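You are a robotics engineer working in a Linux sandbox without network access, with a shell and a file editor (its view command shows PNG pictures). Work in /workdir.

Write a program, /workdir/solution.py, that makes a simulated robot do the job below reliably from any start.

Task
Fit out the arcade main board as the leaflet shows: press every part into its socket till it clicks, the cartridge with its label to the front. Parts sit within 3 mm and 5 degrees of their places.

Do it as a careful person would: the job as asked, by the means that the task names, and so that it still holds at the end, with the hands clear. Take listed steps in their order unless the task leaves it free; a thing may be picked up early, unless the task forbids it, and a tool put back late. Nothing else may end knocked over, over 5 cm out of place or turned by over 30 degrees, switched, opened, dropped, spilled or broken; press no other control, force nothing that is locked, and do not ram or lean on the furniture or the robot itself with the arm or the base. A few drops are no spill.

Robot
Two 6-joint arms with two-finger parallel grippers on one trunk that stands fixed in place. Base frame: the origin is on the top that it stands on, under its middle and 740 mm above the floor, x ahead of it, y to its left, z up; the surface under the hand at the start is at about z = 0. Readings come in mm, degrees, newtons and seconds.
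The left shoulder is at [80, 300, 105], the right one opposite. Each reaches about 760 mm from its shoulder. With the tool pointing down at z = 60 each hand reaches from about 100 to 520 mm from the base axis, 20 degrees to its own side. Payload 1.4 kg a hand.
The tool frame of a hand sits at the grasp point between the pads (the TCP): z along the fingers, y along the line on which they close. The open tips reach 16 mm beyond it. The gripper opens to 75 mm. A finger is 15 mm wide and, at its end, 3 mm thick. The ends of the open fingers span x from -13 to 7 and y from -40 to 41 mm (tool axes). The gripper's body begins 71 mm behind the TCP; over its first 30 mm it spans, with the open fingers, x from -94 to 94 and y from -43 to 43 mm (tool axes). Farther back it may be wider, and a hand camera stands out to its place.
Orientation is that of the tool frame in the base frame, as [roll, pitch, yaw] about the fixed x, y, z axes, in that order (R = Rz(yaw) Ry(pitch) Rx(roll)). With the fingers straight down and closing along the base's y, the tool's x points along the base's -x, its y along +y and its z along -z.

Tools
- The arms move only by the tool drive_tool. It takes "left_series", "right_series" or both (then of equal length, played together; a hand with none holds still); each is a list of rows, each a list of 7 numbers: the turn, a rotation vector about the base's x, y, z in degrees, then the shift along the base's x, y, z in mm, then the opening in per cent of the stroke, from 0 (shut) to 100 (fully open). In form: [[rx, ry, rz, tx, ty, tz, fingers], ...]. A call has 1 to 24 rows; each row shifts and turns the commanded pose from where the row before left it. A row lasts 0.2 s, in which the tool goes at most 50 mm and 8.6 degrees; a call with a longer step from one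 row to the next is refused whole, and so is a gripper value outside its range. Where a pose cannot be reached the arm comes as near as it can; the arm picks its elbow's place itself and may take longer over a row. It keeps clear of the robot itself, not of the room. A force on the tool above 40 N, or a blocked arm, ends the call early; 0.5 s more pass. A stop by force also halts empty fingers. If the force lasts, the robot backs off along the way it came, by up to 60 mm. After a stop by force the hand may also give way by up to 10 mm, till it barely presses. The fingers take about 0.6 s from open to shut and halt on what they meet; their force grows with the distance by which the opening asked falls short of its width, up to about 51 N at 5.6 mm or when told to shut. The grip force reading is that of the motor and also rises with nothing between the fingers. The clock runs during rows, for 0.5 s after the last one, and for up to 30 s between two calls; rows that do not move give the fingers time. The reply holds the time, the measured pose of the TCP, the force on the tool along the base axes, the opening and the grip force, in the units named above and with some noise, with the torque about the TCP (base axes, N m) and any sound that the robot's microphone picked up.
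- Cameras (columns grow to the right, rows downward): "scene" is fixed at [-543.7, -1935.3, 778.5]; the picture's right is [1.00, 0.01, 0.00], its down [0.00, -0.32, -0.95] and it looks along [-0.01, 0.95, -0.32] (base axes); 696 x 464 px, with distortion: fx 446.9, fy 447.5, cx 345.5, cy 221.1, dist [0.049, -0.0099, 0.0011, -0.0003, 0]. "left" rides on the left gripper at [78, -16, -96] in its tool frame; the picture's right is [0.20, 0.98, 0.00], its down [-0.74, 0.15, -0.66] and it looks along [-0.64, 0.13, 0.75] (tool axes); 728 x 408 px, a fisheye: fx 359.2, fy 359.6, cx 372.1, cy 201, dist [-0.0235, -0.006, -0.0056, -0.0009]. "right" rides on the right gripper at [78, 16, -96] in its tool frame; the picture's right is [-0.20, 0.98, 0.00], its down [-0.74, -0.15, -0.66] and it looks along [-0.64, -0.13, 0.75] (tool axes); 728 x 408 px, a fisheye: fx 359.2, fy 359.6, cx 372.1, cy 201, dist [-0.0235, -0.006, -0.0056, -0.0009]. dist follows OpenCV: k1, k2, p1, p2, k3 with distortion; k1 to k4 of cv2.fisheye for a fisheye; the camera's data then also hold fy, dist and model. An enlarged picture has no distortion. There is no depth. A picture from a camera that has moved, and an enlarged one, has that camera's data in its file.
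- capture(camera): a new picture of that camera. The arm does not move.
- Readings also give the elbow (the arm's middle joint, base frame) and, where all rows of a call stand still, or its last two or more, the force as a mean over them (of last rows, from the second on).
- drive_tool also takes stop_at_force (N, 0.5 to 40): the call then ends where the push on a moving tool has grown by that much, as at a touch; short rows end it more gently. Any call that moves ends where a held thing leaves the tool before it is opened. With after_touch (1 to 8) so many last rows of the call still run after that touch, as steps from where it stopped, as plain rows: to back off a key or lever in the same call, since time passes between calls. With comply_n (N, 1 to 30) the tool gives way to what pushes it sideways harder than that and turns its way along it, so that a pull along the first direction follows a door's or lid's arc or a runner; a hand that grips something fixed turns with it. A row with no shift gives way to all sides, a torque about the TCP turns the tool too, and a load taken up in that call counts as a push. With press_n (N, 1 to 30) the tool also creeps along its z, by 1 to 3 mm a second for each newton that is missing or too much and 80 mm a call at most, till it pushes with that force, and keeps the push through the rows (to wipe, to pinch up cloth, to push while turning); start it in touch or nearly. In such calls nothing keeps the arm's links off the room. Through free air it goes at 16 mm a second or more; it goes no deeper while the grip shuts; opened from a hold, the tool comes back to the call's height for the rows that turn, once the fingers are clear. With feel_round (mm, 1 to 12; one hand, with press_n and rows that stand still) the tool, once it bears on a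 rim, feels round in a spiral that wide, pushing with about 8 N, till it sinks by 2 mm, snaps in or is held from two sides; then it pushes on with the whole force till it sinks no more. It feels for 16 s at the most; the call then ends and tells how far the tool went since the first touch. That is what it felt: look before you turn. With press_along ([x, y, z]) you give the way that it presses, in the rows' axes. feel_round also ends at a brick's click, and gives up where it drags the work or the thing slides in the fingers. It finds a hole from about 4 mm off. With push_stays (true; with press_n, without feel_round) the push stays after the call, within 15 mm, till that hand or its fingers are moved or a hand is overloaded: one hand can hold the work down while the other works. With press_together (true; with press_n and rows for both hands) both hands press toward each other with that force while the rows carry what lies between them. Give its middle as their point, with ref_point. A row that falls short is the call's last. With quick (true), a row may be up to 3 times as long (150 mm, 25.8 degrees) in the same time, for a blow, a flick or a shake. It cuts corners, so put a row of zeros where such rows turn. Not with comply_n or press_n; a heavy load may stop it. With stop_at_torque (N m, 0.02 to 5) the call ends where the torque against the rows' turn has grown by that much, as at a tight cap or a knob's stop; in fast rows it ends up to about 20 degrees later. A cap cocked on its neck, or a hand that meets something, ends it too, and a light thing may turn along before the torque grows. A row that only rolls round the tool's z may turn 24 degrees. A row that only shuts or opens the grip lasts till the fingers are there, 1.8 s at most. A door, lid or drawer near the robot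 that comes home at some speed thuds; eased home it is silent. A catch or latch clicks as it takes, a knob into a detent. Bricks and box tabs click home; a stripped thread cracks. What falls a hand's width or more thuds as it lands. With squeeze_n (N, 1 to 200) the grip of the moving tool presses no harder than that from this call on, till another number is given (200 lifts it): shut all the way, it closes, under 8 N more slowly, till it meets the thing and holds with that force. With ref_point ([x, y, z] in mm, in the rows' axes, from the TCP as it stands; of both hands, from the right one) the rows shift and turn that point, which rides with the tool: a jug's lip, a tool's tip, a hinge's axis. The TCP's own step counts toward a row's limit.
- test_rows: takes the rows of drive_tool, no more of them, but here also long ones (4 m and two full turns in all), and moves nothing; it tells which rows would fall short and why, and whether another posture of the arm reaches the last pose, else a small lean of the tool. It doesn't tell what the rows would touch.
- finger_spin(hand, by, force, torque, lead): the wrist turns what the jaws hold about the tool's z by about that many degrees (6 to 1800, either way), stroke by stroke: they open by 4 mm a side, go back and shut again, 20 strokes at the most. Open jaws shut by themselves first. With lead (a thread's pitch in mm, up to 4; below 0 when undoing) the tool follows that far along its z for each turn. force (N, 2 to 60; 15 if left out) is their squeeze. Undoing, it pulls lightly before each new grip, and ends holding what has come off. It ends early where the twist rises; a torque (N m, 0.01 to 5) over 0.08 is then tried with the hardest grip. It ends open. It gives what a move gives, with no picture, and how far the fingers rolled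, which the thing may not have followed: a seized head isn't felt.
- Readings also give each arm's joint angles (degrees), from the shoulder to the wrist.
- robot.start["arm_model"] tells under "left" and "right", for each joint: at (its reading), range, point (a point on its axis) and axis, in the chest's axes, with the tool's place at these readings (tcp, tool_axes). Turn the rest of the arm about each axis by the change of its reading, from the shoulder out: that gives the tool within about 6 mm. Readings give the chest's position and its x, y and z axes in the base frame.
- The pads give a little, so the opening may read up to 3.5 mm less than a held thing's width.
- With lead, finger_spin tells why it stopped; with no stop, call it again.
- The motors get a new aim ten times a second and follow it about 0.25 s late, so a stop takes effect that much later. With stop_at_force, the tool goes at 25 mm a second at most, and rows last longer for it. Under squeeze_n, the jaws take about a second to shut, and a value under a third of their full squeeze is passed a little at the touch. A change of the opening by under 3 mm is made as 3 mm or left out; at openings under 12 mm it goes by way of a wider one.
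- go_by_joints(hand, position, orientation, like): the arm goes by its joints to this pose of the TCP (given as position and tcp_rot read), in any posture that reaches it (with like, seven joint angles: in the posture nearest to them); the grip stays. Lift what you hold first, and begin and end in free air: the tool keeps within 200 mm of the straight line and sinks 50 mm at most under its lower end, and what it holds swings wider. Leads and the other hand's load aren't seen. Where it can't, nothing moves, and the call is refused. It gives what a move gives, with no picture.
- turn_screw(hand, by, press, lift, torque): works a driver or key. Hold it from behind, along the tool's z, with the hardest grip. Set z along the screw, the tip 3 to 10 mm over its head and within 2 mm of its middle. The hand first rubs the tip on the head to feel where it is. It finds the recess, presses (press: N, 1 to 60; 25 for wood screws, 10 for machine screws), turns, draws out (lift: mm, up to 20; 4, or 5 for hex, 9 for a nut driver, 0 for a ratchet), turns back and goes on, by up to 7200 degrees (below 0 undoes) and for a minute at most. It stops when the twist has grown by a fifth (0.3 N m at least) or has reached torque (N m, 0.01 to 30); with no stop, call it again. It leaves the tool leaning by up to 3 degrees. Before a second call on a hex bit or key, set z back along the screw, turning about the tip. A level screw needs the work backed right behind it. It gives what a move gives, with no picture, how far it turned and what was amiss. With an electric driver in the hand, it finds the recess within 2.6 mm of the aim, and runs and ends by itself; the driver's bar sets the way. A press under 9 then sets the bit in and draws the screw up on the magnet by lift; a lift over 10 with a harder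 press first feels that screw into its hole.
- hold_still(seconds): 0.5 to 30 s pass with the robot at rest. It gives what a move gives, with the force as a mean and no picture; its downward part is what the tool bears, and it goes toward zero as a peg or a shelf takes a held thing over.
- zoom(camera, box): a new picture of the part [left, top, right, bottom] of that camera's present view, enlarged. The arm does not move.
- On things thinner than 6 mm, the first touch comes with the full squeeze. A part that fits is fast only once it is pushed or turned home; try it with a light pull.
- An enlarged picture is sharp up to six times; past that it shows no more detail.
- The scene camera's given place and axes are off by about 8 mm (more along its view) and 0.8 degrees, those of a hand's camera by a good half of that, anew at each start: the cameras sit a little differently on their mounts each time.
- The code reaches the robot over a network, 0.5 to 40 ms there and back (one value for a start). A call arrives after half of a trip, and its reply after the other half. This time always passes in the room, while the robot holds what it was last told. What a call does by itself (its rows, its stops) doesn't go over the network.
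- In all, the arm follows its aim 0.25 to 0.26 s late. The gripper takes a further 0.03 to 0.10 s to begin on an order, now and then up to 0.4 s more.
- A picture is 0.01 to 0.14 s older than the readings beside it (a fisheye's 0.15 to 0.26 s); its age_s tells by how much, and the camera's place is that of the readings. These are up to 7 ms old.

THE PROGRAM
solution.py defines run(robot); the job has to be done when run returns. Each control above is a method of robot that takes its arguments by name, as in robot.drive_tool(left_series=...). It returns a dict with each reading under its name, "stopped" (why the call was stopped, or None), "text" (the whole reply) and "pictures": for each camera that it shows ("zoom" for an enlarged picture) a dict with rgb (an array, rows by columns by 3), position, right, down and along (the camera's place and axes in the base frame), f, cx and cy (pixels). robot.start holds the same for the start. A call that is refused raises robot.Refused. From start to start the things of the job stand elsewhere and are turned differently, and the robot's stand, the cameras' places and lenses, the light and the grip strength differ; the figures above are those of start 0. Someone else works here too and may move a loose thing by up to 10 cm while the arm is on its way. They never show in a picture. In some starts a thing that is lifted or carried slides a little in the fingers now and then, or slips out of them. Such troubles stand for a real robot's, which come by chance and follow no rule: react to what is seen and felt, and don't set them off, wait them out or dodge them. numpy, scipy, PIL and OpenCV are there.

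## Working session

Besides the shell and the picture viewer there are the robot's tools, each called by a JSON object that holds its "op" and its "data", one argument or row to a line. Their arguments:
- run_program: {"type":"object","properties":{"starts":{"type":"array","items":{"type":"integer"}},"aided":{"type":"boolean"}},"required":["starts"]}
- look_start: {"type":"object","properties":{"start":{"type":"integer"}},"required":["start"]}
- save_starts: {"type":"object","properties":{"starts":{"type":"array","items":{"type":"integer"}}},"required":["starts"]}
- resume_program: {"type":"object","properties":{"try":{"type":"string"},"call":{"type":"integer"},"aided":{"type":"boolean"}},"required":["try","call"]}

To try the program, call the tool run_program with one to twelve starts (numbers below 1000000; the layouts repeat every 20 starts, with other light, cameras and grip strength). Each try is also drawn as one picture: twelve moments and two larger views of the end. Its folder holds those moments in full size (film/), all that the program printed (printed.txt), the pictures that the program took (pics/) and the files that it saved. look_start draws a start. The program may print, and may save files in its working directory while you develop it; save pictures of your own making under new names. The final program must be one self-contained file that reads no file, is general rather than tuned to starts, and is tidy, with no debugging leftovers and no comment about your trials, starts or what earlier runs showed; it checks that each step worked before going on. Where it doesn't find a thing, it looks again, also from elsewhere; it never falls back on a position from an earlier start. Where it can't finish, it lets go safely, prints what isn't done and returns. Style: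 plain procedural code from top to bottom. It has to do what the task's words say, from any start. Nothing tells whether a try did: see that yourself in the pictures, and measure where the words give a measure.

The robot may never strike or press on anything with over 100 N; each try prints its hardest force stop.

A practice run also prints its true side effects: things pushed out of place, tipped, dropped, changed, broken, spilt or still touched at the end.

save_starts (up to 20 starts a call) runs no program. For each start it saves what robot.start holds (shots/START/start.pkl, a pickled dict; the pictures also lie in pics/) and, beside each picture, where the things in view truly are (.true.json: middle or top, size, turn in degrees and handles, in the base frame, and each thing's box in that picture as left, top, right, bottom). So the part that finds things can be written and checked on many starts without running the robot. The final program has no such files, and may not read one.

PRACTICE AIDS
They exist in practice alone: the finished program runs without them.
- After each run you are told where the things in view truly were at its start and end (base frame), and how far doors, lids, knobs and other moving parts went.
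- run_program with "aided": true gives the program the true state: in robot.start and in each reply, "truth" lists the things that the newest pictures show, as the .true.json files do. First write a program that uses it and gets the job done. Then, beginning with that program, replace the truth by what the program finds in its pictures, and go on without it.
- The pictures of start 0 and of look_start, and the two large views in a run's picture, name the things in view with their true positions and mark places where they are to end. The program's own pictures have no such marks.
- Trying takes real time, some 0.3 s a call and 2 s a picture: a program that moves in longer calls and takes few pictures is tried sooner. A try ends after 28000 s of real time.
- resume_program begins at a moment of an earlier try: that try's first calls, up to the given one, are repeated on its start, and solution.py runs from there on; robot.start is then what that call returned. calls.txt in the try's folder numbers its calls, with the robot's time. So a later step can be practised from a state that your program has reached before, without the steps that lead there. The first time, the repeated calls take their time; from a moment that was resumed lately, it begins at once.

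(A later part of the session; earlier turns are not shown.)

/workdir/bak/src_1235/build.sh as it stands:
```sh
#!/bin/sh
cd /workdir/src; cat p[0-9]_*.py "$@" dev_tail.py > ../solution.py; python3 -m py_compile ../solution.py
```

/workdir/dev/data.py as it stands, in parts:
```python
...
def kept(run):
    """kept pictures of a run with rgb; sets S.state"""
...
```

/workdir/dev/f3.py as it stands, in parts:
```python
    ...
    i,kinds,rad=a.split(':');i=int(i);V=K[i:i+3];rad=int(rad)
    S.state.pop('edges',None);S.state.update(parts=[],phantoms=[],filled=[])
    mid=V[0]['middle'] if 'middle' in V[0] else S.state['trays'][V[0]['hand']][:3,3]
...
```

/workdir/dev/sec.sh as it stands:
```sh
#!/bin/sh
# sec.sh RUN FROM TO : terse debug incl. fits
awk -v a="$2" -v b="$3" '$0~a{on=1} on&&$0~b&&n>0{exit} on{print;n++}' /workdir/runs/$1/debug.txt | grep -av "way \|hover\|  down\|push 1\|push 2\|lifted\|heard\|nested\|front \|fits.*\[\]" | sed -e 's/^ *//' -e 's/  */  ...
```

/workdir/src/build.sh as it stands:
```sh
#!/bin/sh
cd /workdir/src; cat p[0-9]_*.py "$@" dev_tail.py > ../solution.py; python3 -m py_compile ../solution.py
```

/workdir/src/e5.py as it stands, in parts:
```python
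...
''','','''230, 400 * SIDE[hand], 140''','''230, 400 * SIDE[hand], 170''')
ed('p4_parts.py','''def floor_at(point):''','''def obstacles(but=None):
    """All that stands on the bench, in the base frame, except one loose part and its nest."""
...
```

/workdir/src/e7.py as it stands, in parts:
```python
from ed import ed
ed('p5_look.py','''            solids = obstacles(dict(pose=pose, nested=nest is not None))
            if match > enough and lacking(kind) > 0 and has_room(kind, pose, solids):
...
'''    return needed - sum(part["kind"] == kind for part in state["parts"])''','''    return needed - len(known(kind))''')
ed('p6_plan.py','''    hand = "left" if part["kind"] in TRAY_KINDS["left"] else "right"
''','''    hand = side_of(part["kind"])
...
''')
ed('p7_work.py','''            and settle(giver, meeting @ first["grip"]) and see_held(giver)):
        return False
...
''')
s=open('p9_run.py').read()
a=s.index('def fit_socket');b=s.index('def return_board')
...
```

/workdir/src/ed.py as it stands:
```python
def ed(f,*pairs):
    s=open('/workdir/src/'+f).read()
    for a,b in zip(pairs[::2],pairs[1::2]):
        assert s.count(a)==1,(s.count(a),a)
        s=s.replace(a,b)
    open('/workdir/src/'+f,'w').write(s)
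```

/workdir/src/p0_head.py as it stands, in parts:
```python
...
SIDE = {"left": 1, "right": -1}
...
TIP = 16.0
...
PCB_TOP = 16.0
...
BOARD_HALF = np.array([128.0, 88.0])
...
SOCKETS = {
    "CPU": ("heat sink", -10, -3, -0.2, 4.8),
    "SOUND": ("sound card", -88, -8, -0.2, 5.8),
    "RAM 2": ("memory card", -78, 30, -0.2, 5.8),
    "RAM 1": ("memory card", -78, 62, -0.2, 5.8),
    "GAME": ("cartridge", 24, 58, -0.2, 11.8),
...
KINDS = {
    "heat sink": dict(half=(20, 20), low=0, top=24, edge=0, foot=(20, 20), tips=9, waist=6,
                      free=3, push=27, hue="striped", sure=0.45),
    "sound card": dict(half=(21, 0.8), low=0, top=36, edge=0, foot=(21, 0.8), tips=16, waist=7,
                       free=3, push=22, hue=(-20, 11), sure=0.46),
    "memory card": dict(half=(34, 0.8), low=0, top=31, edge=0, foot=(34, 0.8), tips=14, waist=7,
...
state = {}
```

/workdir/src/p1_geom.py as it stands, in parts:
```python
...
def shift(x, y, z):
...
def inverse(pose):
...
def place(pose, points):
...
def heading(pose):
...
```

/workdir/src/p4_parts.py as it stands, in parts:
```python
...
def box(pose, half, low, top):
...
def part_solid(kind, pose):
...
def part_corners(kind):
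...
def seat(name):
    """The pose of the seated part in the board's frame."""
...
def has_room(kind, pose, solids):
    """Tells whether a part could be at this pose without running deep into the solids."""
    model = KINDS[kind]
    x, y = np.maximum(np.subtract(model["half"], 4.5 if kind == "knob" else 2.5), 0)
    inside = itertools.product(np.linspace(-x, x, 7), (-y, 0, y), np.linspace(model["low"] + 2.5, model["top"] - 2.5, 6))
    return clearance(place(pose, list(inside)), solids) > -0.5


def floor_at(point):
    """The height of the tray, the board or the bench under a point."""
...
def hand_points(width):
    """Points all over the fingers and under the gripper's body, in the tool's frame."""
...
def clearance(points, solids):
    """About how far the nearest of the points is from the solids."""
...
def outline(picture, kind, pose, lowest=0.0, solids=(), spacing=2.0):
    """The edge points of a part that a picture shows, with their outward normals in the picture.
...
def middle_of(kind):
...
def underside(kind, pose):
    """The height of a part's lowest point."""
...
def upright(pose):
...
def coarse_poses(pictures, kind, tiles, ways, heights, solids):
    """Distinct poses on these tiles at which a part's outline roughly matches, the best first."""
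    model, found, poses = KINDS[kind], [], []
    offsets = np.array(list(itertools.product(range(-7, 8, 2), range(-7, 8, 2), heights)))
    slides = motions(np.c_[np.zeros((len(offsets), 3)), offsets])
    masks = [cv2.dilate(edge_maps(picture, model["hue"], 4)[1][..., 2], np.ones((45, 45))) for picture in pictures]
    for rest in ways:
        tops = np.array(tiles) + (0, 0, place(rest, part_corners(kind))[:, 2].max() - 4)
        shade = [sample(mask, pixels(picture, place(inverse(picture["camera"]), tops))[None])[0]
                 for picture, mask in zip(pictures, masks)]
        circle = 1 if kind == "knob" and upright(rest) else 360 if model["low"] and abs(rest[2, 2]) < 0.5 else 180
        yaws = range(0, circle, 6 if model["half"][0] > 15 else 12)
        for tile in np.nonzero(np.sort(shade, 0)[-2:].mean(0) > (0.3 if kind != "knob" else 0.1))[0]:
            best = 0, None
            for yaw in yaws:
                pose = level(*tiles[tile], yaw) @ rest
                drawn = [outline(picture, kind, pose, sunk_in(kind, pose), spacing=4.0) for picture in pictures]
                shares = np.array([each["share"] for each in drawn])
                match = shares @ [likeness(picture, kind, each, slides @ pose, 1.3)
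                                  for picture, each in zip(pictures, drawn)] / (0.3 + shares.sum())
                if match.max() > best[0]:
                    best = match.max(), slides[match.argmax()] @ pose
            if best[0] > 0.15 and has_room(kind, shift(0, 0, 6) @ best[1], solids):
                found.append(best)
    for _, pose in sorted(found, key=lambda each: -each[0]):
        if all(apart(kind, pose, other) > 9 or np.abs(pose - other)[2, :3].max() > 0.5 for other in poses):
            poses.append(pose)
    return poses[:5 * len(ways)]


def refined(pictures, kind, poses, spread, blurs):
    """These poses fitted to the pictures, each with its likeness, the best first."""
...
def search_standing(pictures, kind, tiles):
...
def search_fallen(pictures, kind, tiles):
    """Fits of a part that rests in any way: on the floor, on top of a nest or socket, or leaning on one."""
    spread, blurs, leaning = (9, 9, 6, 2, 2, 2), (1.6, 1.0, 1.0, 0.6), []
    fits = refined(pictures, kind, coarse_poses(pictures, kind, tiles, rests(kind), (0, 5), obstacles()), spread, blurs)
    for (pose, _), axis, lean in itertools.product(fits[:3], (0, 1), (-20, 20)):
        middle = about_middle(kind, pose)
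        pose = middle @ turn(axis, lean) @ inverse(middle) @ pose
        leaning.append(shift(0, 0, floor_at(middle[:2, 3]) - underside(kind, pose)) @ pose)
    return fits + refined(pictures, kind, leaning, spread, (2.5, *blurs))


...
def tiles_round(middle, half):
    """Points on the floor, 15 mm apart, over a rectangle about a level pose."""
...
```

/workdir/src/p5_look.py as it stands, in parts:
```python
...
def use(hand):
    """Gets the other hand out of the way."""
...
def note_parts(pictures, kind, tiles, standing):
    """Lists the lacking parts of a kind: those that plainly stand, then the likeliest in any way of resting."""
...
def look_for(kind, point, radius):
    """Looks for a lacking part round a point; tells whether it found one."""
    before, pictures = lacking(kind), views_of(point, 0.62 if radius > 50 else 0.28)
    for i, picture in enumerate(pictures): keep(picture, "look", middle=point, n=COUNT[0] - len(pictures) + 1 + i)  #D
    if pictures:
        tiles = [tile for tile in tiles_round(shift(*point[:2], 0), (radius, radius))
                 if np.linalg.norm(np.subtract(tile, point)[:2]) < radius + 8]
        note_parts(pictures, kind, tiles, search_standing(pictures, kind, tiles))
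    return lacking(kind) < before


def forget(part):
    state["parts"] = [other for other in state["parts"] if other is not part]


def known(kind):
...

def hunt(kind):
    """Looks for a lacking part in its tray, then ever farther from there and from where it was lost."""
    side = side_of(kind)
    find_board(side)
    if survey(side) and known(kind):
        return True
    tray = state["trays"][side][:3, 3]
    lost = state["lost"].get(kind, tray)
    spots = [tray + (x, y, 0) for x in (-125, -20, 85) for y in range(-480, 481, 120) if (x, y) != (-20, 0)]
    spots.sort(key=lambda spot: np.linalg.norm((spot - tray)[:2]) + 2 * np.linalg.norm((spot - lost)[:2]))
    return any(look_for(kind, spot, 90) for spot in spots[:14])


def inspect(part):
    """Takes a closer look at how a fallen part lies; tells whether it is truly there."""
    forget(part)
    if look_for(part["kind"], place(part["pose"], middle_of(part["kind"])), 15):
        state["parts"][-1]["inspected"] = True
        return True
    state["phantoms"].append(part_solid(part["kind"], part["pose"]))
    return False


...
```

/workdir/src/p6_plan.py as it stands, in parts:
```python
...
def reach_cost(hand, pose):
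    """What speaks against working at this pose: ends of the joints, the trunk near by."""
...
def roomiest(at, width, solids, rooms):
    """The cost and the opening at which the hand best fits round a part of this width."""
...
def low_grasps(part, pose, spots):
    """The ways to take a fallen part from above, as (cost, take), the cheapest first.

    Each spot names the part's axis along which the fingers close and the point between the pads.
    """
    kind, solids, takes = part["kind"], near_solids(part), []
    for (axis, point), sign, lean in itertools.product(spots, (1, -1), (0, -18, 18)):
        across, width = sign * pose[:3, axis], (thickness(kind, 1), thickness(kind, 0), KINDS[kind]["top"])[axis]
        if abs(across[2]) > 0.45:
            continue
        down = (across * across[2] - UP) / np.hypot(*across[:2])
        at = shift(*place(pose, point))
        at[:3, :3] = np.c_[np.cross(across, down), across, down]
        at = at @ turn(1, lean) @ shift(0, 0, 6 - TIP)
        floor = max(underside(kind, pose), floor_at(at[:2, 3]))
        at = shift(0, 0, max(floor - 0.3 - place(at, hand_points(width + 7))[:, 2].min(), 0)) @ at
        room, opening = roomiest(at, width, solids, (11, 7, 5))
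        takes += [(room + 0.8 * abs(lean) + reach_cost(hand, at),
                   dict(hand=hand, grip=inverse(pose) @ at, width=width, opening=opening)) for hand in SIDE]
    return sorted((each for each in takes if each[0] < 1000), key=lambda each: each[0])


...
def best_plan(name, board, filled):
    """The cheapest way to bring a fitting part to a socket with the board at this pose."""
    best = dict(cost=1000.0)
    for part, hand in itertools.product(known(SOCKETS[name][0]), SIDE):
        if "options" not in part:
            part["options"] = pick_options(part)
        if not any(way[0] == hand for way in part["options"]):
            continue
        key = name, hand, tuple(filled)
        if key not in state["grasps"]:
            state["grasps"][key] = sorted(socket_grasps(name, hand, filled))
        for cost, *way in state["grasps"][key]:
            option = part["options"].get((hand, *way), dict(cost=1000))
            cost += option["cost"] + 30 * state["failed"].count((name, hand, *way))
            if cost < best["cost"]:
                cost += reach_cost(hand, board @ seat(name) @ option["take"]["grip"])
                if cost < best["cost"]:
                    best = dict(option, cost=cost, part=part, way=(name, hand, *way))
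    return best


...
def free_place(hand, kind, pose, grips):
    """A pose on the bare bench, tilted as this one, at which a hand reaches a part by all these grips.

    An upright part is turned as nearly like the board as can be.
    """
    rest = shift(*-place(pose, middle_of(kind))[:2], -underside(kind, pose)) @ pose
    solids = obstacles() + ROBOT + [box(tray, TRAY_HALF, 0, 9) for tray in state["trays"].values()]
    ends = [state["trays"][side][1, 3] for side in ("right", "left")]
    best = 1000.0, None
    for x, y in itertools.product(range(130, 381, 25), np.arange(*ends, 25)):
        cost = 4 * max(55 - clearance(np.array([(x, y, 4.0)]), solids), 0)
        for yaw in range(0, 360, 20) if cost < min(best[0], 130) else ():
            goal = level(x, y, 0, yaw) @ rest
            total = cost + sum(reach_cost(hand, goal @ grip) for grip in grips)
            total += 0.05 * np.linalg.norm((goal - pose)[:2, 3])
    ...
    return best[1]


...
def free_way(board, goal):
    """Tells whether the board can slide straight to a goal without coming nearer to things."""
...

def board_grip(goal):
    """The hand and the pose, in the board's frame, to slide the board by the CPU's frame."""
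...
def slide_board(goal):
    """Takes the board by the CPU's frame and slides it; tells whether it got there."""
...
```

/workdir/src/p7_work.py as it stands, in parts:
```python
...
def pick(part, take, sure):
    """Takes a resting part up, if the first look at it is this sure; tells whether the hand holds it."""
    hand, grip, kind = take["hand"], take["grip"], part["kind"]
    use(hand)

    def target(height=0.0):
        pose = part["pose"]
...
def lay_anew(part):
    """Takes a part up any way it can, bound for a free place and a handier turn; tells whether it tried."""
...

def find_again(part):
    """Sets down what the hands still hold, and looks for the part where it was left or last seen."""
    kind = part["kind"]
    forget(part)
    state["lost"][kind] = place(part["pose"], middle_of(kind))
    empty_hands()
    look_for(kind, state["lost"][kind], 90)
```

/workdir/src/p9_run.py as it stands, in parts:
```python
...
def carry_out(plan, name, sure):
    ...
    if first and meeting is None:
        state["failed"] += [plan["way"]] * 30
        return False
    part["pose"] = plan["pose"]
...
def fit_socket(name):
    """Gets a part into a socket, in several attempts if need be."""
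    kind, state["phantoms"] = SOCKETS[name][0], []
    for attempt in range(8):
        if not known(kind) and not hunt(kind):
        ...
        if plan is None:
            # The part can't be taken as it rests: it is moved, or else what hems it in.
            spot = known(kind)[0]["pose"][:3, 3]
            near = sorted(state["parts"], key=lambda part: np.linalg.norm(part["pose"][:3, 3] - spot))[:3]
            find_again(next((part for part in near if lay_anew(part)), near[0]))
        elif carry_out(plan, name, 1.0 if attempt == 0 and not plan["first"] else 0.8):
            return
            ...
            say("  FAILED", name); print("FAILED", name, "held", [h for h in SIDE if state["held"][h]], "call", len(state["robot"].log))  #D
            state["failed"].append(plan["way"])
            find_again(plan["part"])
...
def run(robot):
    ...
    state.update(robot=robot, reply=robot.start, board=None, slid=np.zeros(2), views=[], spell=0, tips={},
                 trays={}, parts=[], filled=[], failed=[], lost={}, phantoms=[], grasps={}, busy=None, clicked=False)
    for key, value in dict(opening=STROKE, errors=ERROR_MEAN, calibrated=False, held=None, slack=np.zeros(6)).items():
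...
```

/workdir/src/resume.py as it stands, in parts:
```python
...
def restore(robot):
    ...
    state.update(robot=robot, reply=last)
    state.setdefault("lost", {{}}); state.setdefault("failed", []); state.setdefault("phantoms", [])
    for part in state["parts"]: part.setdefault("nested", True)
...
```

```bash
cd /workdir/src; PYTHONPATH=. python3 - <<'E'
from ed import ed
ed('p4_parts.py', """    return fits + refined(pictures, kind, leaning, spread, (2.5, *blurs))
""", """    return [(pose, match * min(sum(outline(picture, kind, pose)["share"] for picture in pictures) / 1.4, 1))
            for pose, match in fits + refined(pictures, kind, leaning, spread, (2.5, *blurs))]
""")
ed('p5_look.py', """    tray = state["trays"][side][:3, 3]
    lost = state["lost"].get(kind, tray)
    spots = [tray + (x, y, 0) for x in (-125, -20, 85) for y in range(-480, 481, 120) if (x, y) != (-20, 0)]
    spots.sort(key=lambda spot: np.linalg.norm((spot - tray)[:2]) + 2 * np.linalg.norm((spot - lost)[:2]))
    return any(look_for(kind, spot, 90) for spot in spots[:14])
""", """    tray, (right, left) = state["trays"][side][:3, 3], tray_lines()
    lost = state["lost"].get(kind, tray)
    spots = [np.array([tray[0] + x, y, 0]) for x in (-125, -20, 85) for y in np.linspace(right - 110, left + 110, 7)]
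    spots.sort(key=lambda spot: np.linalg.norm((spot - tray)[:2]) + 2 * np.linalg.norm((spot - lost)[:2]))
    return any(look_for(kind, spot, 90) for spot in spots)
""", """def hunt(kind):""", """def tray_lines():
    \"\"\"The y of the right tray and of the left one; the work goes on between them.\"\"\"
    return [state["trays"][side][1, 3] for side in ("right", "left")]


def hunt(kind):""",
"""    forget(part)
    if look_for(part["kind"], place(part["pose"], middle_of(part["kind"])), 15):
""", """    kind = part["kind"]
    forget(part)
    if look_for(kind, place(part["pose"], middle_of(kind)), 30 if KINDS[kind]["half"][0] > 15 else 15):
""", """part_solid(part["kind"], part["pose"]))
    return False""", """part_solid(kind, part["pose"]))
    return False""",
"""    if pictures:
        tiles = [tile for tile in tiles_round(shift(*point[:2], 0), (radius, radius))""", """    if pictures:
        tiles = [tile for tile in tiles_round(shift(*point[:2], 0), (radius, radius))""")
ed('p6_plan.py', """    ends = [state["trays"][side][1, 3] for side in ("right", "left")]
""", "", "np.arange(*ends, 25)", "np.arange(*tray_lines(), 25)",
"""        floor = max(underside(kind, pose), floor_at(at[:2, 3]))
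        at = shift(0, 0, max(floor - 0.3 - place(at, hand_points(width + 7))[:, 2].min(), 0)) @ at
        room, opening = roomiest(at, width, solids, (11, 7, 5))
        takes += [(room + 0.8 * abs(lean) + reach_cost(hand, at),
                   dict(hand=hand, grip=inverse(pose) @ at, width=width, opening=opening)) for hand in SIDE]
""", """        # The fingertips go no deeper than just onto the floor, and must still reach past the part's middle.
        tips = place(at, [(x, y * (width / 2 + 4), TIP) for x in (-5.6, 5.6) for y in (-1, 1)])
        rise = max(max(floor_at(tip), underside(kind, pose) - 3) - 0.3 - tip[2] for tip in tips)
        at = shift(0, 0, max(rise, 0)) @ at
        room, opening = roomiest(at, width, solids, (11, 7, 5))
        for hand in SIDE if rise < 6.5 else ():
            way = hand, round(heading(at) / 60) % 6
            takes.append((room + 0.8 * abs(lean) + reach_cost(hand, at) + 40 * state["tried"].count(way),
                          dict(hand=hand, grip=inverse(pose) @ at, width=width, opening=opening, way=way)))
""", 'state["failed"].count((name', 'state["tried"].count((name',
"""def board_grip(goal):""", """def place_away_from(part):
    \"\"\"A pose of the board that no longer hems in a part beside it; None if it doesn't now or there is none.\"\"\"
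    board, corners = state["board"], place(part["pose"], part_corners(part["kind"]))

    def gap(pose):
        return min(clearance(corners * (1, 1, 0), [box(pose, BOARD_HALF, -99, 99)]), 40)

    goals = [shift(x, y, 0) @ board for x, y in itertools.product(range(-60, 61, 20), repeat=2)]
    goals = [goal for goal in goals if gap(goal) > max(gap(board) + 15, 20) and free_way(board, goal)]
    goals.sort(key=lambda goal: np.linalg.norm((goal - board)[:2, 3]) - 3 * gap(goal))
    overhangs = any(floor_at(corner) != PCB_TOP for corner in corners)
    return next((goal for goal in goals if board_grip(goal)[0]), None) if overhangs and gap(board) < 15 else None


def board_grip(goal):""")
ed('p7_work.py', """    hand, grip, kind = take["hand"], take["grip"], part["kind"]
    use(hand)
""", """    hand, grip, kind = take["hand"], take["grip"], part["kind"]
    state["tried"].append(take.get("way"))
    use(hand)
""", """def find_again(part):""", """def make_room(part):
    \"\"\"Moves what hems a part in, or the part itself; gives the part that has to be looked for again.\"\"\"
    goal = place_away_from(part)
    if goal is not None and slide_board(goal):
        return part
    near = sorted(state["parts"], key=lambda other: np.linalg.norm((other["pose"] - part["pose"])[:3, 3]))[:3]
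    near = [other for other in near if np.linalg.norm((other["pose"] - part["pose"])[:3, 3]) < 90]
    return next((other for other in near if lay_anew(other)), part)


def find_again(part):""")
ed('p9_run.py', """        state["failed"] += [plan["way"]] * 30
""", """        state["tried"] += [plan["way"]] * 30
""", """    kind, state["phantoms"] = SOCKETS[name][0], []
""", """    kind, state["phantoms"], state["tried"] = SOCKETS[name][0], [], []
""", """            # The part can't be taken as it rests: it is moved, or else what hems it in.
            spot = known(kind)[0]["pose"][:3, 3]
            near = sorted(state["parts"], key=lambda part: np.linalg.norm(part["pose"][:3, 3] - spot))[:3]
            find_again(next((part for part in near if lay_anew(part)), near[0]))
""", """            find_again(make_room(known(kind)[0]))
""", """            state["failed"].append(plan["way"])""", """            state["tried"].append(plan["way"])""", "failed=[]", "tried=[]")
E
sed -i 's/state.setdefault("failed", \[\])/state.setdefault("tried", [])/' resume.py; grep -n '"failed"' p*.py; ./build.sh; cd ../dev; sed -i "s/filled=\[\])/filled=[n for n in os.environ.get('F','').split(',') if n])/" f3.py
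(python3 f3.py 033_start0 182:cartridge:90; F="CPU,SOUND,RAM 2" python3 f3.py 033_start12 149:memory_card:90 153:memory_card:90 168:memory_card:90) | cut -c1-260 &
(python3 f3.py 029_start57 136:plug:15 170:plug:15 191:plug:90;  python3 f3.py 031_start68 132:red_fuse:15 129:red_fuse:90) | cut -c1-260; wait
```

```text
136 9s fits plug [] fits plug [0.72, 0.56, 0.54, 0.54, 0.54, 0.54] found plug [ 279.5 -330.7 8.4] heading 148 tilt 61
170 10s fits plug [] fits plug [0.76, 0.76, 0.59, 0.59, 0.59, 0.57] found plug [ 279.6 -331. 8.3] heading 145 tilt 60
191 16s fits plug [] fits plug [0.72, 0.72, 0.72, 0.72, 0.71, 0.71] found plug [ 312.8 -336.6 12.1] heading 15 tilt 89 found plug [ 283.1 -330.8 8.2] heading 148 tilt 58
132 6s fits red fuse [] fits red fuse [0.55, 0.55, 0.55, 0.54, 0.54, 0.53] found red fuse [ 352.5 -210.1 8.9] heading -60 tilt 84
129 6s fits red fuse [] fits red fuse [0.61, 0.61, 0.61, 0.61, 0.61, 0.61] found red fuse [ 352.6 -210.4 11.4] heading -60 tilt 81
182 20s fits cartridge [] fits cartridge [0.53, 0.48, 0.48, 0.47, 0.47, 0.45]
149 17s fits memory card [] fits memory card [0.69, 0.65, 0.63, 0.62, 0.5, 0.49] found memory card [309.1 152.3 13.5] heading 95 tilt 112
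153 16s fits memory card [] fits memory card [0.6, 0.57, 0.55, 0.54, 0.51, 0.49] found memory card [257.3 91.2 16. ] heading -94 tilt 0
168 10s fits memory card [] fits memory card [0.73, 0.68, 0.65, 0.65, 0.64, 0.62] found memory card [258.6 91.8 16. ] heading -94 tilt 0
```

```bash
cd /workdir/src; PYTHONPATH=. python3 - <<'E'
from ed import ed
ed('p4_parts.py', '''    """Tells whether a part could be at this pose without running deep into the solids."""
    model = KINDS[kind]
''', '''    """Tells whether a loose part could be at this pose: not deep in the solids, nor one that is seated."""
    model = KINDS[kind]
    seated = [part_solid(kind, state["board"] @ seat(name)) for name in state["filled"] if SOCKETS[name][0] == kind]
    if upright(pose) and clearance(place(pose, [middle_of(kind)]), seated) < 6:
        return False
''')
E
./build.sh; cd ../dev; F="CPU,SOUND,RAM 2" python3 f3.py 033_start12 149:memory_card:90 153:memory_card:90 168:memory_card:90 | cut -c1-260
cat > p1.py <<'E'
# plans for a fallen part, offline: p1.py RUN SOCKET idx radius
from data import *
import pickle,time
K,L=kept(sys.argv[1]);name=sys.argv[2];i=int(sys.argv[3]);rad=int(sys.argv[4])
S.state.update(pickle.loads(L['states'][name][1]));S.state.update(tried=[],phantoms=[])
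class R: log=[]
S.state['robot']=R
kind=S.SOCKETS[name][0]
S.state['parts']=[p for p in S.state['parts'] if p['kind']!=kind]
V=K[i:i+3];mid=V[0]['middle']
tiles=[t for t in S.tiles_round(S.shift(*mid[:2],0),(rad,rad)) if np.hypot(t[0]-mid[0],t[1]-mid[1])<rad+8]
S.note_parts(V,kind,tiles,S.search_standing(V,kind,tiles))
print([l for l in S.SAID if 'found' in l])
p=S.known(kind)[0];plan=S.best_plan(name,S.state['board'],S.state['filled']);print(plan['cost'],plan.get('way'),plan.get('first') and plan['first']['way'])
t=time.time();g=S.place_away_from(p);print(S.state['board'][:2,3].round(),None if g is None else g[:2,3].round(),'%.1fs'%(time.time()-t))
E
python3 p1.py 033_start0 "RAM 1" 122 30; python3 p1.py 033_start6 SOUND 78 30; python3 p1.py 033_start12 "RAM 1" 153 90;  python3 p1.py 033_start0 "GAME" 200 90
```

```text
149 16s fits memory card [] fits memory card [0.69, 0.65, 0.62, 0.5, 0.49, 0.49] found memory card [309.1 152.3 13.5] heading 95 tilt 112
153 16s fits memory card [] fits memory card [0.47, 0.46, 0.45, 0.44, 0.43, 0.39] found memory card [310.9 135.8 13.8] heading 96 tilt 114
168 10s fits memory card [] fits memory card [0.5, 0.5, 0.5, 0.49, 0.47, 0.47]
['  found memory card [307.9  59.2   2.6] heading 90 tilt 93 ']
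1000.0 None None
[217. -59.] [177. -59.] 0.2s
['  found sound card [314.8 -11.9  16.9] heading 76 tilt 71 ']
105.27550041532841 ('SOUND', 'right', 0, 0) ('left', 3)
[217. -39.] [157. -19.] 0.3s
['  found memory card [309.3 152.7  13.7] heading 96 tilt 114 ']
1000.0 None None
[222.  16.] [182.  16.] 0.3s
['  found cartridge [ 202.  -200.9   15.8] heading 88 tilt 91 ']
1000.0 None None
[217. -59.] [157. -19.] 0.1s
```

```bash
cd /workdir/src; sed -i 's/has_room(kind, shift(0, 0, 6) @ best\[1\], solids)/has_room(kind, shift(0, 0, 9) @ best[1], solids)/' p4_parts.py; ./build.sh; cd ../dev; F="CPU,SOUND,RAM 2" python3 f3.py 033_start12 153:memory_card:90 168:memory_card:90 | cut -c1-260; cd ../src; ./build.sh t_drop.py
```

```text
153 15s fits memory card [] fits memory card [0.79, 0.79, 0.79, 0.79, 0.79, 0.43] found memory card [309.3 152.7 13.8] heading 96 tilt 114
168 8s fits memory card [] fits memory card [0.5, 0.5, 0.5, 0.49, 0.47, 0.47]
```

{"op": "run_program", "data": {
  "starts": [0,6,12,14]
}}

```text
start 0: the program ran to its end; ended at 1992 s after 648 calls; force stops 0; side effects: none; picture: runs/034_start0/film.png
truly, at the start (base frame, mm): arcade main board middle [408.0, -53.0, 16.0], turned -89.0 degrees; volume knob middle [420.0, -393.0, 14.0], turned -90.0 degrees; large heat sink middle [325.0, 143.0, 17.0], turned -90.0 degrees; memory card middle [436.0, 221.0, 21.0], turned -90.0 degrees; memory card middle [380.0, 221.0, 21.0], turned -90.0 degrees; sound card middle [320.0, 227.0, 23.0], turned -90.0 degrees; blue relay middle [310.0, -297.0, 20.0], turned -90.0 degrees; blue relay middle [310.0, -345.0, 20.0], turned -90.0 degrees; blue relay middle [310.0, -393.0, 20.0], turned -90.0 degrees; red fuse middle [358.0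, -345.0, 16.0], turned -90.0 degrees; orange fuse middle [358.0, -297.0, 16.0], turned -90.0 degrees; terminal plug middle [420.0, -297.0, 17.0], turned -90.0 degrees; terminal plug middle [420.0, -345.0, 17.0], turned -90.0 degrees; wireless dongle middle [358.0, -393.0, 23.0], turned -90.0 degrees; game cartridge middle [415.0, 140.0, 36.0], turned -90.0 degrees; component tray middle [370.0, -345.0, 7.0], turned -90.0 degrees
truly, at the end (base frame, mm): arcade main board middle [229.0, -54.0, 16.0], turned -90.0 degrees; volume knob middle [420.0, -393.0, 14.0], turned -90.0 degrees; large heat sink middle [226.0, -44.0, 28.0], turned -90.0 degrees; memory card middle [330.0, 60.0, 2.0], turned -92.0 degrees; memory card middle [259.0, 24.0, 32.0], turned -90.0 degrees; sound card middle [221.0, 34.0, 34.0], turned 90.0 degrees; blue relay middle [310.0, -297.0, 20.0], turned -90.0 degrees; blue relay middle [310.0, -345.0, 20.0], turned -90.0 degrees; blue relay middle [310.0, -393.0, 20.0], turned -90.0 degrees; red fuse middle [358.0, -345.0, 16.0], turned -90.0 degrees; orange fuse middle [358.0, -297.0, 16.0], turned -90.0 degrees; terminal plug middle [420.0, -297.0, 17.0], turned -90.0 degrees; terminal plug middle [420.0, -345.0, 17.0], turned -90.0 degrees; wireless dongle middle [358.0, -393.0, 23.0], turned -90.0 degrees; game cartridge middle [287.0, -77.0, 47.0], turned -90.0 degrees; yellow t-shirt middle [349.0, 417.0, 32.0], its own corners (two of the hem, then the upper outer ends) [[345.0, 496.0, 1.0], [353.0, 424.0, 1.0], [251.0, 368.0, 1.0], [426.0, 472.0, 1.0]], the middle of its top edge [327.0, 333.0, 5.0], 20% lying open
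DROP CPU 0.04 [320. 139. 114.] call 104
FAILED CPU held ['left'] call 107
CPU OK call 191
DROP SOUND 0.02 [315. 222. 123.] call 201
FAILED SOUND held ['left'] call 204
SOUND OK call 284
RAM 2 OK call 314
DROP RAM 1 0.81 [324.  53. 120.] call 325
FAILED RAM 1 held ['left'] call 328
RAM 1 NOT call 528
DROP GAME 0.4 [382.  52. 148.] call 540
FAILED GAME held ['left'] call 543
GAME OK call 645
Not done: memory card in RAM 1, dongle in USB, plug in KEYS, plug in STICK, relay in K1, relay in K2, relay in K3, knob in VOL, orange fuse in 5 A, red fuse in 10 A
pecks  | slips 1 stops 0 calls 648 pics 223

start 6: the program ran to its end; ended at 2498 s after 749 calls; force stops 0; side effects: none; picture: runs/034_start6/film.png
truly, at the start (base frame, mm): arcade main board middle [376.0, -30.0, 16.0], turned 83.0 degrees; volume knob middle [420.0, -343.0, 14.0], turned -90.0 degrees; large heat sink middle [324.0, 197.0, 17.0], turned -88.0 degrees; memory card middle [433.0, 278.0, 21.0], turned -88.0 degrees; memory card middle [377.0, 277.0, 21.0], turned -88.0 degrees; sound card middle [317.0, 281.0, 23.0], turned -88.0 degrees; blue relay middle [310.0, -247.0, 20.0], turned -90.0 degrees; blue relay middle [310.0, -295.0, 20.0], turned -90.0 degrees; blue relay middle [310.0, -343.0, 20.0], turned -90.0 degrees; red fuse middle [370.0, -300.0, 16.0], turned -54.0 degrees; orange fuse middle [337.0, -286.0, 16.0], turned -80.0 degrees; terminal plug middle [374.0, -244.0, 17.0], turned -169.0 degrees; terminal plug middle [420.0, -295.0, 17.0], turned -90.0 degrees; wireless dongle middle [358.0, -343.0, 23.0], turned -90.0 degrees; game cartridge middle [414.0, 197.0, 36.0], turned -88.0 degrees; component tray middle [370.0, -295.0, 7.0], turned -90.0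 degrees
truly, at the end (base frame, mm): arcade main board middle [225.0, -35.0, 16.0], turned 82.0 degrees; volume knob middle [420.0, -343.0, 14.0], turned -90.0 degrees; large heat sink middle [325.0, 107.0, 12.0], turned 86.0 degrees; memory card middle [184.0, -109.0, 32.0], turned -98.0 degrees; memory card middle [153.0, -104.0, 32.0], turned -98.0 degrees; sound card middle [221.0, -124.0, 34.0], turned -98.0 degrees; blue relay middle [310.0, -247.0, 20.0], turned -90.0 degrees; blue relay middle [310.0, -295.0, 20.0], turned -90.0 degrees; blue relay middle [310.0, -343.0, 20.0], turned -90.0 degrees; red fuse middle [370.0, -300.0, 16.0], turned -54.0 degrees; orange fuse middle [337.0, -286.0, 16.0], turned -80.0 degrees; terminal plug middle [374.0, -244.0, 17.0], turned -169.0 degrees; terminal plug middle [420.0, -295.0, 17.0], turned -90.0 degrees; wireless dongle middle [358.0, -343.0, 23.0], turned -90.0 degrees; game cartridge middle [170.0, -4.0, 47.0], turned 82.0 degrees; yellow t-shirt middle [349.0, 467.0, 32.0], its own corners (two of the hem, then the upper outer ends) [[345.0, 546.0, 1.0], [353.0, 474.0, 1.0], [251.0, 418.0, 1.0], [426.0, 522.0, 1.0]], the middle of its top edge [327.0, 383.0, 5.0], 20% lying open
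DROP CPU 0.18 [325. 148. 118.] call 101
FAILED CPU held ['left'] call 104
CPU NOT call 311
DROP SOUND 0.64 [329.  17. 140.] call 323
FAILED SOUND held ['left'] call 326
SOUND OK call 428
RAM 2 OK call 459
DROP RAM 1 0.47 [353.  86. 125.] call 473
FAILED RAM 1 held ['left'] call 476
RAM 1 OK call 613
DROP GAME 0.37 [322.  84. 147.] call 629
FAILED GAME held ['left'] call 633
GAME OK call 746
Not done: heat sink in CPU, dongle in USB, plug in KEYS, plug in STICK, relay in K1, relay in K2, relay in K3, knob in VOL, orange fuse in 5 A, red fuse in 10 A
pecks  | slips 2 stops 0 calls 749 pics 248

start 12: the program ran to its end; ended at 1530 s after 600 calls; force stops 1, the hardest at 40 N; side effects: none; picture: runs/034_start12/film.png
truly, at the start (base frame, mm): arcade main board middle [240.0, 17.0, 16.0], turned -94.0 degrees; volume knob middle [320.0, -293.0, 14.0], turned -90.0 degrees; large heat sink middle [225.0, 243.0, 17.0], turned -90.0 degrees; memory card middle [336.0, 321.0, 21.0], turned -90.0 degrees; memory card middle [280.0, 321.0, 21.0], turned -90.0 degrees; sound card middle [220.0, 327.0, 23.0], turned -90.0 degrees; blue relay middle [242.0, -252.0, 20.0], turned -98.0 degrees; blue relay middle [210.0, -293.0, 20.0], turned -90.0 degrees; red fuse middle [286.0, -215.0, 16.0], turned 80.0 degrees; orange fuse middle [258.0, -197.0, 16.0], turned -90.0 degrees; terminal plug middle [320.0, -197.0, 17.0], turned -90.0 degrees; terminal plug middle [320.0, -245.0, 17.0], turned -90.0 degrees; wireless dongle middle [258.0, -293.0, 23.0], turned -90.0 degrees; game cartridge middle [315.0, 240.0, 36.0], turned -90.0 degrees; card tray middle [270.0, 285.0, 7.0], turned -90.0 degrees; component tray middle [270.0, -245.0,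 7.0], turned -90.0 degrees
truly, at the end (base frame, mm): arcade main board middle [240.0, 17.0, 16.0], turned -94.0 degrees; volume knob middle [320.0, -293.0, 14.0], turned -90.0 degrees; large heat sink middle [237.0, 27.0, 29.0], turned -94.0 degrees; memory card middle [307.0, 90.0, 32.0], turned -94.0 degrees; memory card middle [275.0, 92.0, 32.0], turned -94.0 degrees; sound card middle [238.0, 105.0, 34.0], turned -94.0 degrees; blue relay middle [210.0, -197.0, 20.0], turned -90.0 degrees; blue relay middle [242.0, -252.0, 20.0], turned -98.0 degrees; blue relay middle [210.0, -293.0, 20.0], turned -90.0 degrees; red fuse middle [286.0, -215.0, 16.0], turned 80.0 degrees; orange fuse middle [258.0, -197.0, 16.0], turned -90.0 degrees; terminal plug middle [320.0, -197.0, 17.0], turned -90.0 degrees; terminal plug middle [320.0, -245.0, 17.0], turned -90.0 degrees; wireless dongle middle [258.0, -293.0, 23.0], turned -90.0 degrees; game cartridge middle [295.0, -11.0, 47.0], turned -94.0 degrees; yellow t-shirt middle [249.0, 517.0, 32.0], its own corners (two of the hem, then the upper outer ends) [[245.0, 596.0, 1.0], [253.0, 524.0, 1.0], [151.0, 468.0, 1.0], [326.0, 572.0, 1.0]], the middle of its top edge [227.0, 433.0, 5.0], 20% lying open
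DROP CPU 0.63 [237. 105. 128.] call 71
FAILED CPU held ['left'] call 74
CPU OK call 114
DROP SOUND 0.69 [244. 193. 130.] call 125
FAILED SOUND held ['left'] call 128
FAILED SOUND held ['left'] call 287
SOUND OK call 358
RAM 2 OK call 387
DROP RAM 1 0.48 [329. 214. 121.] call 398
FAILED RAM 1 held ['left'] call 401
RAM 1 OK call 454
DROP GAME 0.81 [300.  35. 149.] call 465
FAILED GAME held ['left'] call 468
FAILED GAME held [] call 494
FAILED GAME held [] call 518
GAME OK call 597
Not done: dongle in USB, plug in KEYS, plug in STICK, relay in K1, relay in K2, relay in K3, knob in VOL, orange fuse in 5 A, red fuse in 10 A
pecks SOUND:0/6- SOUND:1/22- SOUND:2/6- SOUND:3/6- SOUND:4/6- SOUND:5/22- SOUND:6/17 | slips 2 stops 1 calls 600 pics 221

start 14: the program ran to its end; ended at 2438 s after 689 calls; force stops 0; side effects: none; picture: runs/034_start14/film.png
truly, at the start (base frame, mm): arcade main board middle [352.0, -16.0, 16.0], turned -78.0 degrees; volume knob middle [420.0, -343.0, 14.0], turned -90.0 degrees; large heat sink middle [325.0, 193.0, 17.0], turned -90.0 degrees; memory card middle [436.0, 271.0, 21.0], turned -90.0 degrees; memory card middle [380.0, 271.0, 21.0], turned -90.0 degrees; sound card middle [320.0, 277.0, 23.0], turned -90.0 degrees; blue relay middle [310.0, -247.0, 20.0], turned -90.0 degrees; blue relay middle [310.0, -295.0, 20.0], turned -90.0 degrees; blue relay middle [310.0, -343.0, 20.0], turned -90.0 degrees; red fuse middle [386.0, -354.0, 16.0], turned 103.0 degrees; orange fuse middle [358.0, -247.0, 16.0], turned -90.0 degrees; terminal plug middle [398.0, -245.0, 17.0], turned -17.0 degrees; terminal plug middle [404.0, -313.0, 17.0], turned 1.0 degrees; wireless dongle middle [358.0, -343.0,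 23.0], turned -90.0 degrees; game cartridge middle [415.0, 190.0, 36.0], turned -90.0 degrees; component tray middle [370.0, -295.0, 7.0], turned -90.0 degrees
truly, at the end (base frame, mm): arcade main board middle [320.0, -15.0, 16.0], turned -76.0 degrees; volume knob middle [420.0, -343.0, 14.0], turned -90.0 degrees; large heat sink middle [248.0, 72.0, 35.0], turned -81.0 degrees; memory card middle [361.0, 76.0, 32.0], turned -76.0 degrees; memory card middle [330.0, 68.0, 32.0], turned -76.0 degrees; sound card middle [291.0, 69.0, 34.0], turned -76.0 degrees; blue relay middle [310.0, -247.0, 20.0], turned -90.0 degrees; blue relay middle [310.0, -295.0, 20.0], turned -90.0 degrees; blue relay middle [310.0, -343.0, 20.0], turned -90.0 degrees; red fuse middle [386.0, -354.0, 16.0], turned 103.0 degrees; orange fuse middle [358.0, -247.0, 16.0], turned -90.0 degrees; terminal plug middle [398.0, -245.0, 17.0], turned -17.0 degrees; terminal plug middle [404.0, -313.0, 17.0], turned 1.0 degrees; wireless dongle middle [358.0, -343.0, 23.0], turned -90.0 degrees; game cartridge middle [381.0, -24.0, 47.0], turned -76.0 degrees; yellow t-shirt middle [349.0, 467.0, 32.0], its own corners (two of the hem, then the upper outer ends) [[345.0, 546.0, 1.0], [353.0, 474.0, 1.0], [251.0, 418.0, 1.0], [426.0, 522.0, 1.0]], the middle of its top edge [327.0, 383.0, 5.0], 20% lying open
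DROP CPU 0.58 [347.  79. 122.] call 71
FAILED CPU held ['left'] call 74
CPU NOT call 332
DROP SOUND 0.05 [308. 281. 122.] call 344
FAILED SOUND held ['left'] call 347
SOUND OK call 428
RAM 2 OK call 456
DROP RAM 1 0.59 [418. 171. 120.] call 467
FAILED RAM 1 held ['left'] call 470
RAM 1 OK call 602
DROP GAME 0.8 [394.  33. 147.] call 613
FAILED GAME held ['left'] call 616
GAME OK call 686
Not done: heat sink in CPU, dongle in USB, plug in KEYS, plug in STICK, relay in K1, relay in K2, relay in K3, knob in VOL, orange fuse in 5 A, red fuse in 10 A
pecks  | slips 0 stops 0 calls 689 pics 242
```

```bash
cd /workdir/dev; ./sec.sh 034_start0 "^DROP RAM 1" "^GAME" | sed 's/\[[0-9]*\] standing[^|]*|//g' | cut -c1-1800; echo; ./sec.sh 034_start14 "^DROP CPU" "^SOUND" | cut -c1-700; echo;  ./sec.sh 034_start12 "^DROP SOUND" "^RAM 2" | sed 's/\[[0-9]*\] \(standing\|held\)[^|]*|//g' | cut -c1-1500; echo; grep -a DRIVE ../runs/034_start12/debug.txt | cut -c1-300; python3 m.py 4 450 034_start14:10,11,12 034_start6:14,15,16,23,24
```

```text
 DROP RAM 1 0.81 [324. 53. 120.] call 325 |  FAILED RAM 1 | [83] fits memory card [0.54, 0.54] |  found memory card [310. 55.8 2.9] heading 86 tilt 93  | [86] fits memory card [0.44, 0.42] |  tray 0.89 [362. 183.1] -93 | [89] tray by 1 [2.6 -3.3] 2.9 |  fits memory card [0.21, 0.2] |  fits cartridge [0.72] | [92] fits memory card [0.51, 0.5] | [95] fits memory card [0.43, 0.43] | [98] fits memory card [0.48, 0.47] | [101] fits memory card [0.29, 0.26] | [107] fits memory card [0.35, 0.32] | [113] fits memory card [0.4, 0.39] | [128] fits memory card [0.45, 0.44] | [131] fits memory card [0.35, 0.35] | [134] fits memory card [0.3, 0.23] | [137] fits memory card [0.37, 0.34] | [143] fits memory card [0.41, 0.25] | [146] fits memory card [0.23, 0.23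] | [152] fits memory card [0.24] | 

 DROP CPU 0.58 [347. 79. 122.] call 71 |  FAILED CPU | [12] fits heat sink [0.5, 0.4] |  found heat sink [355.7 79. 33.7] heading 98 tilt 50  | [15] fits heat sink [0.39, 0.39] |  tray 0.9 [354.3 242.8] -92 | [18] tray by 4 [6.7 -2.1] 2.5 |  fits heat sink [0.22, 0.21] |  fits sound card [0.66] |  fits memory card [0.62, 0.55] |  fits cartridge [0.64] | [21] fits heat sink [0.46, 0.41] | [24] fits heat sink [0.44, 0.43] | [27] fits heat sink [0.32, 0.3] | [30] fits heat sink [0.45, 0.25] |  found heat sink [319.5 147.6 16.4] heading -170 tilt 49  | [33] fits heat sink [0.24, 0.23] |  tray 0.9 [355.8 242.8] -92 | [36] tray by 4 [5. -1.5] 2.4 |  fits heat sink [0.24, 0.24] |  fits sound card [

 DROP SOUND 0.69 [244. 193. 130.] call 125 |  FAILED SOUND | [29] fits sound card [0.53, 0.52] |  found sound card [245.9 198.7 31.1] heading -93 tilt 108  | [32] fits sound card [0.64, 0.64] |  found sound card [244.3 190.3 13.2] heading -94 tilt 19  |  SOUND 8 ('SOUND', 'left', 0, -10) call 145 |     miss [-1.7 0.4 0.7] |    [44] push 6 [1.7 0.5 11.3] of 6.0 [-0.2, 0.6, 9.4] | [46] rest [2. 1.4 11.7] attempt 0  |    [55] push 6 [-0.3 -1.2 2.2] of 6.0 [0.7, -0.4, 6.1] | [57] rest [0.2 -1.6 2.5] attempt 2  |  [62] push 6 [0. -2.7 4.5] of 6.0 [1.8, -0.9, 4.0] | [64] rest [-0.8 -1.6 4.6] attempt 3  |    [72] push 6 [-0.5 -1.9 4.5] of 6.0 [2.2, -0.2, 6.1] | [74] rest [0.4 -1.7 4.7] attempt 5  |  [79] push 6 [1.7 0.4 10.5] of 6.0 [0.7, -0.8, 8.7] | [81] rest [2.8 2.1 11.1] attempt 6  |      [93] push 6 [-1.1 -1.2 2. ] of 6.0 [-1.3, 0.1, 5.0] | [95] rest [1.9 -1.7 2. ] attempt 9  |  FAILED SOUND | [98] fits sound card [0.53, 0.53] |  found sound card [245. 199.1 29.7] heading -84 tilt 105  | [101] fits sound card [0.69, 0.68] |  found sound card [244.8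 199. 30.6] heading -87 tilt 107  |  SOUND 123 ('SOUND', 'right', 2, -10) FIRST call 308 |  meeting 22 |     miss [0.5 0.8 -0.6] |   [107] offered 0.74 [-0.8 1.8 0.4 5.1 -2.2 -2. ] | [108] offered 0.69 [-0.2 0.6 0.1 1. 0.5 -1.8] | [109] offered 0.58 [0. -0.2 0. -0.3 -0.2 0.5] | [110] offered 0.51 [-0. -0.1 0.1 -0.7 0.1 0.9] |  miss [-0.1 0.5 1.7] | [111] offered 0.50 [0. -0.1 -0.1 0.2 -0.8 0. ] |  miss [0.6 -0.3 -0.9] |    [118] push

   DRIVE ["left joints allow a turn about the tool's z of: [80.0, -160.0]", 'heard: snap', 'stops so far: 1, the hardest at 40 N', 'stopped in row 5 (left hand): the force on the tool passed its limit at 40 N (the readings are from after the stop); the commanded pose is now the measured one']
```

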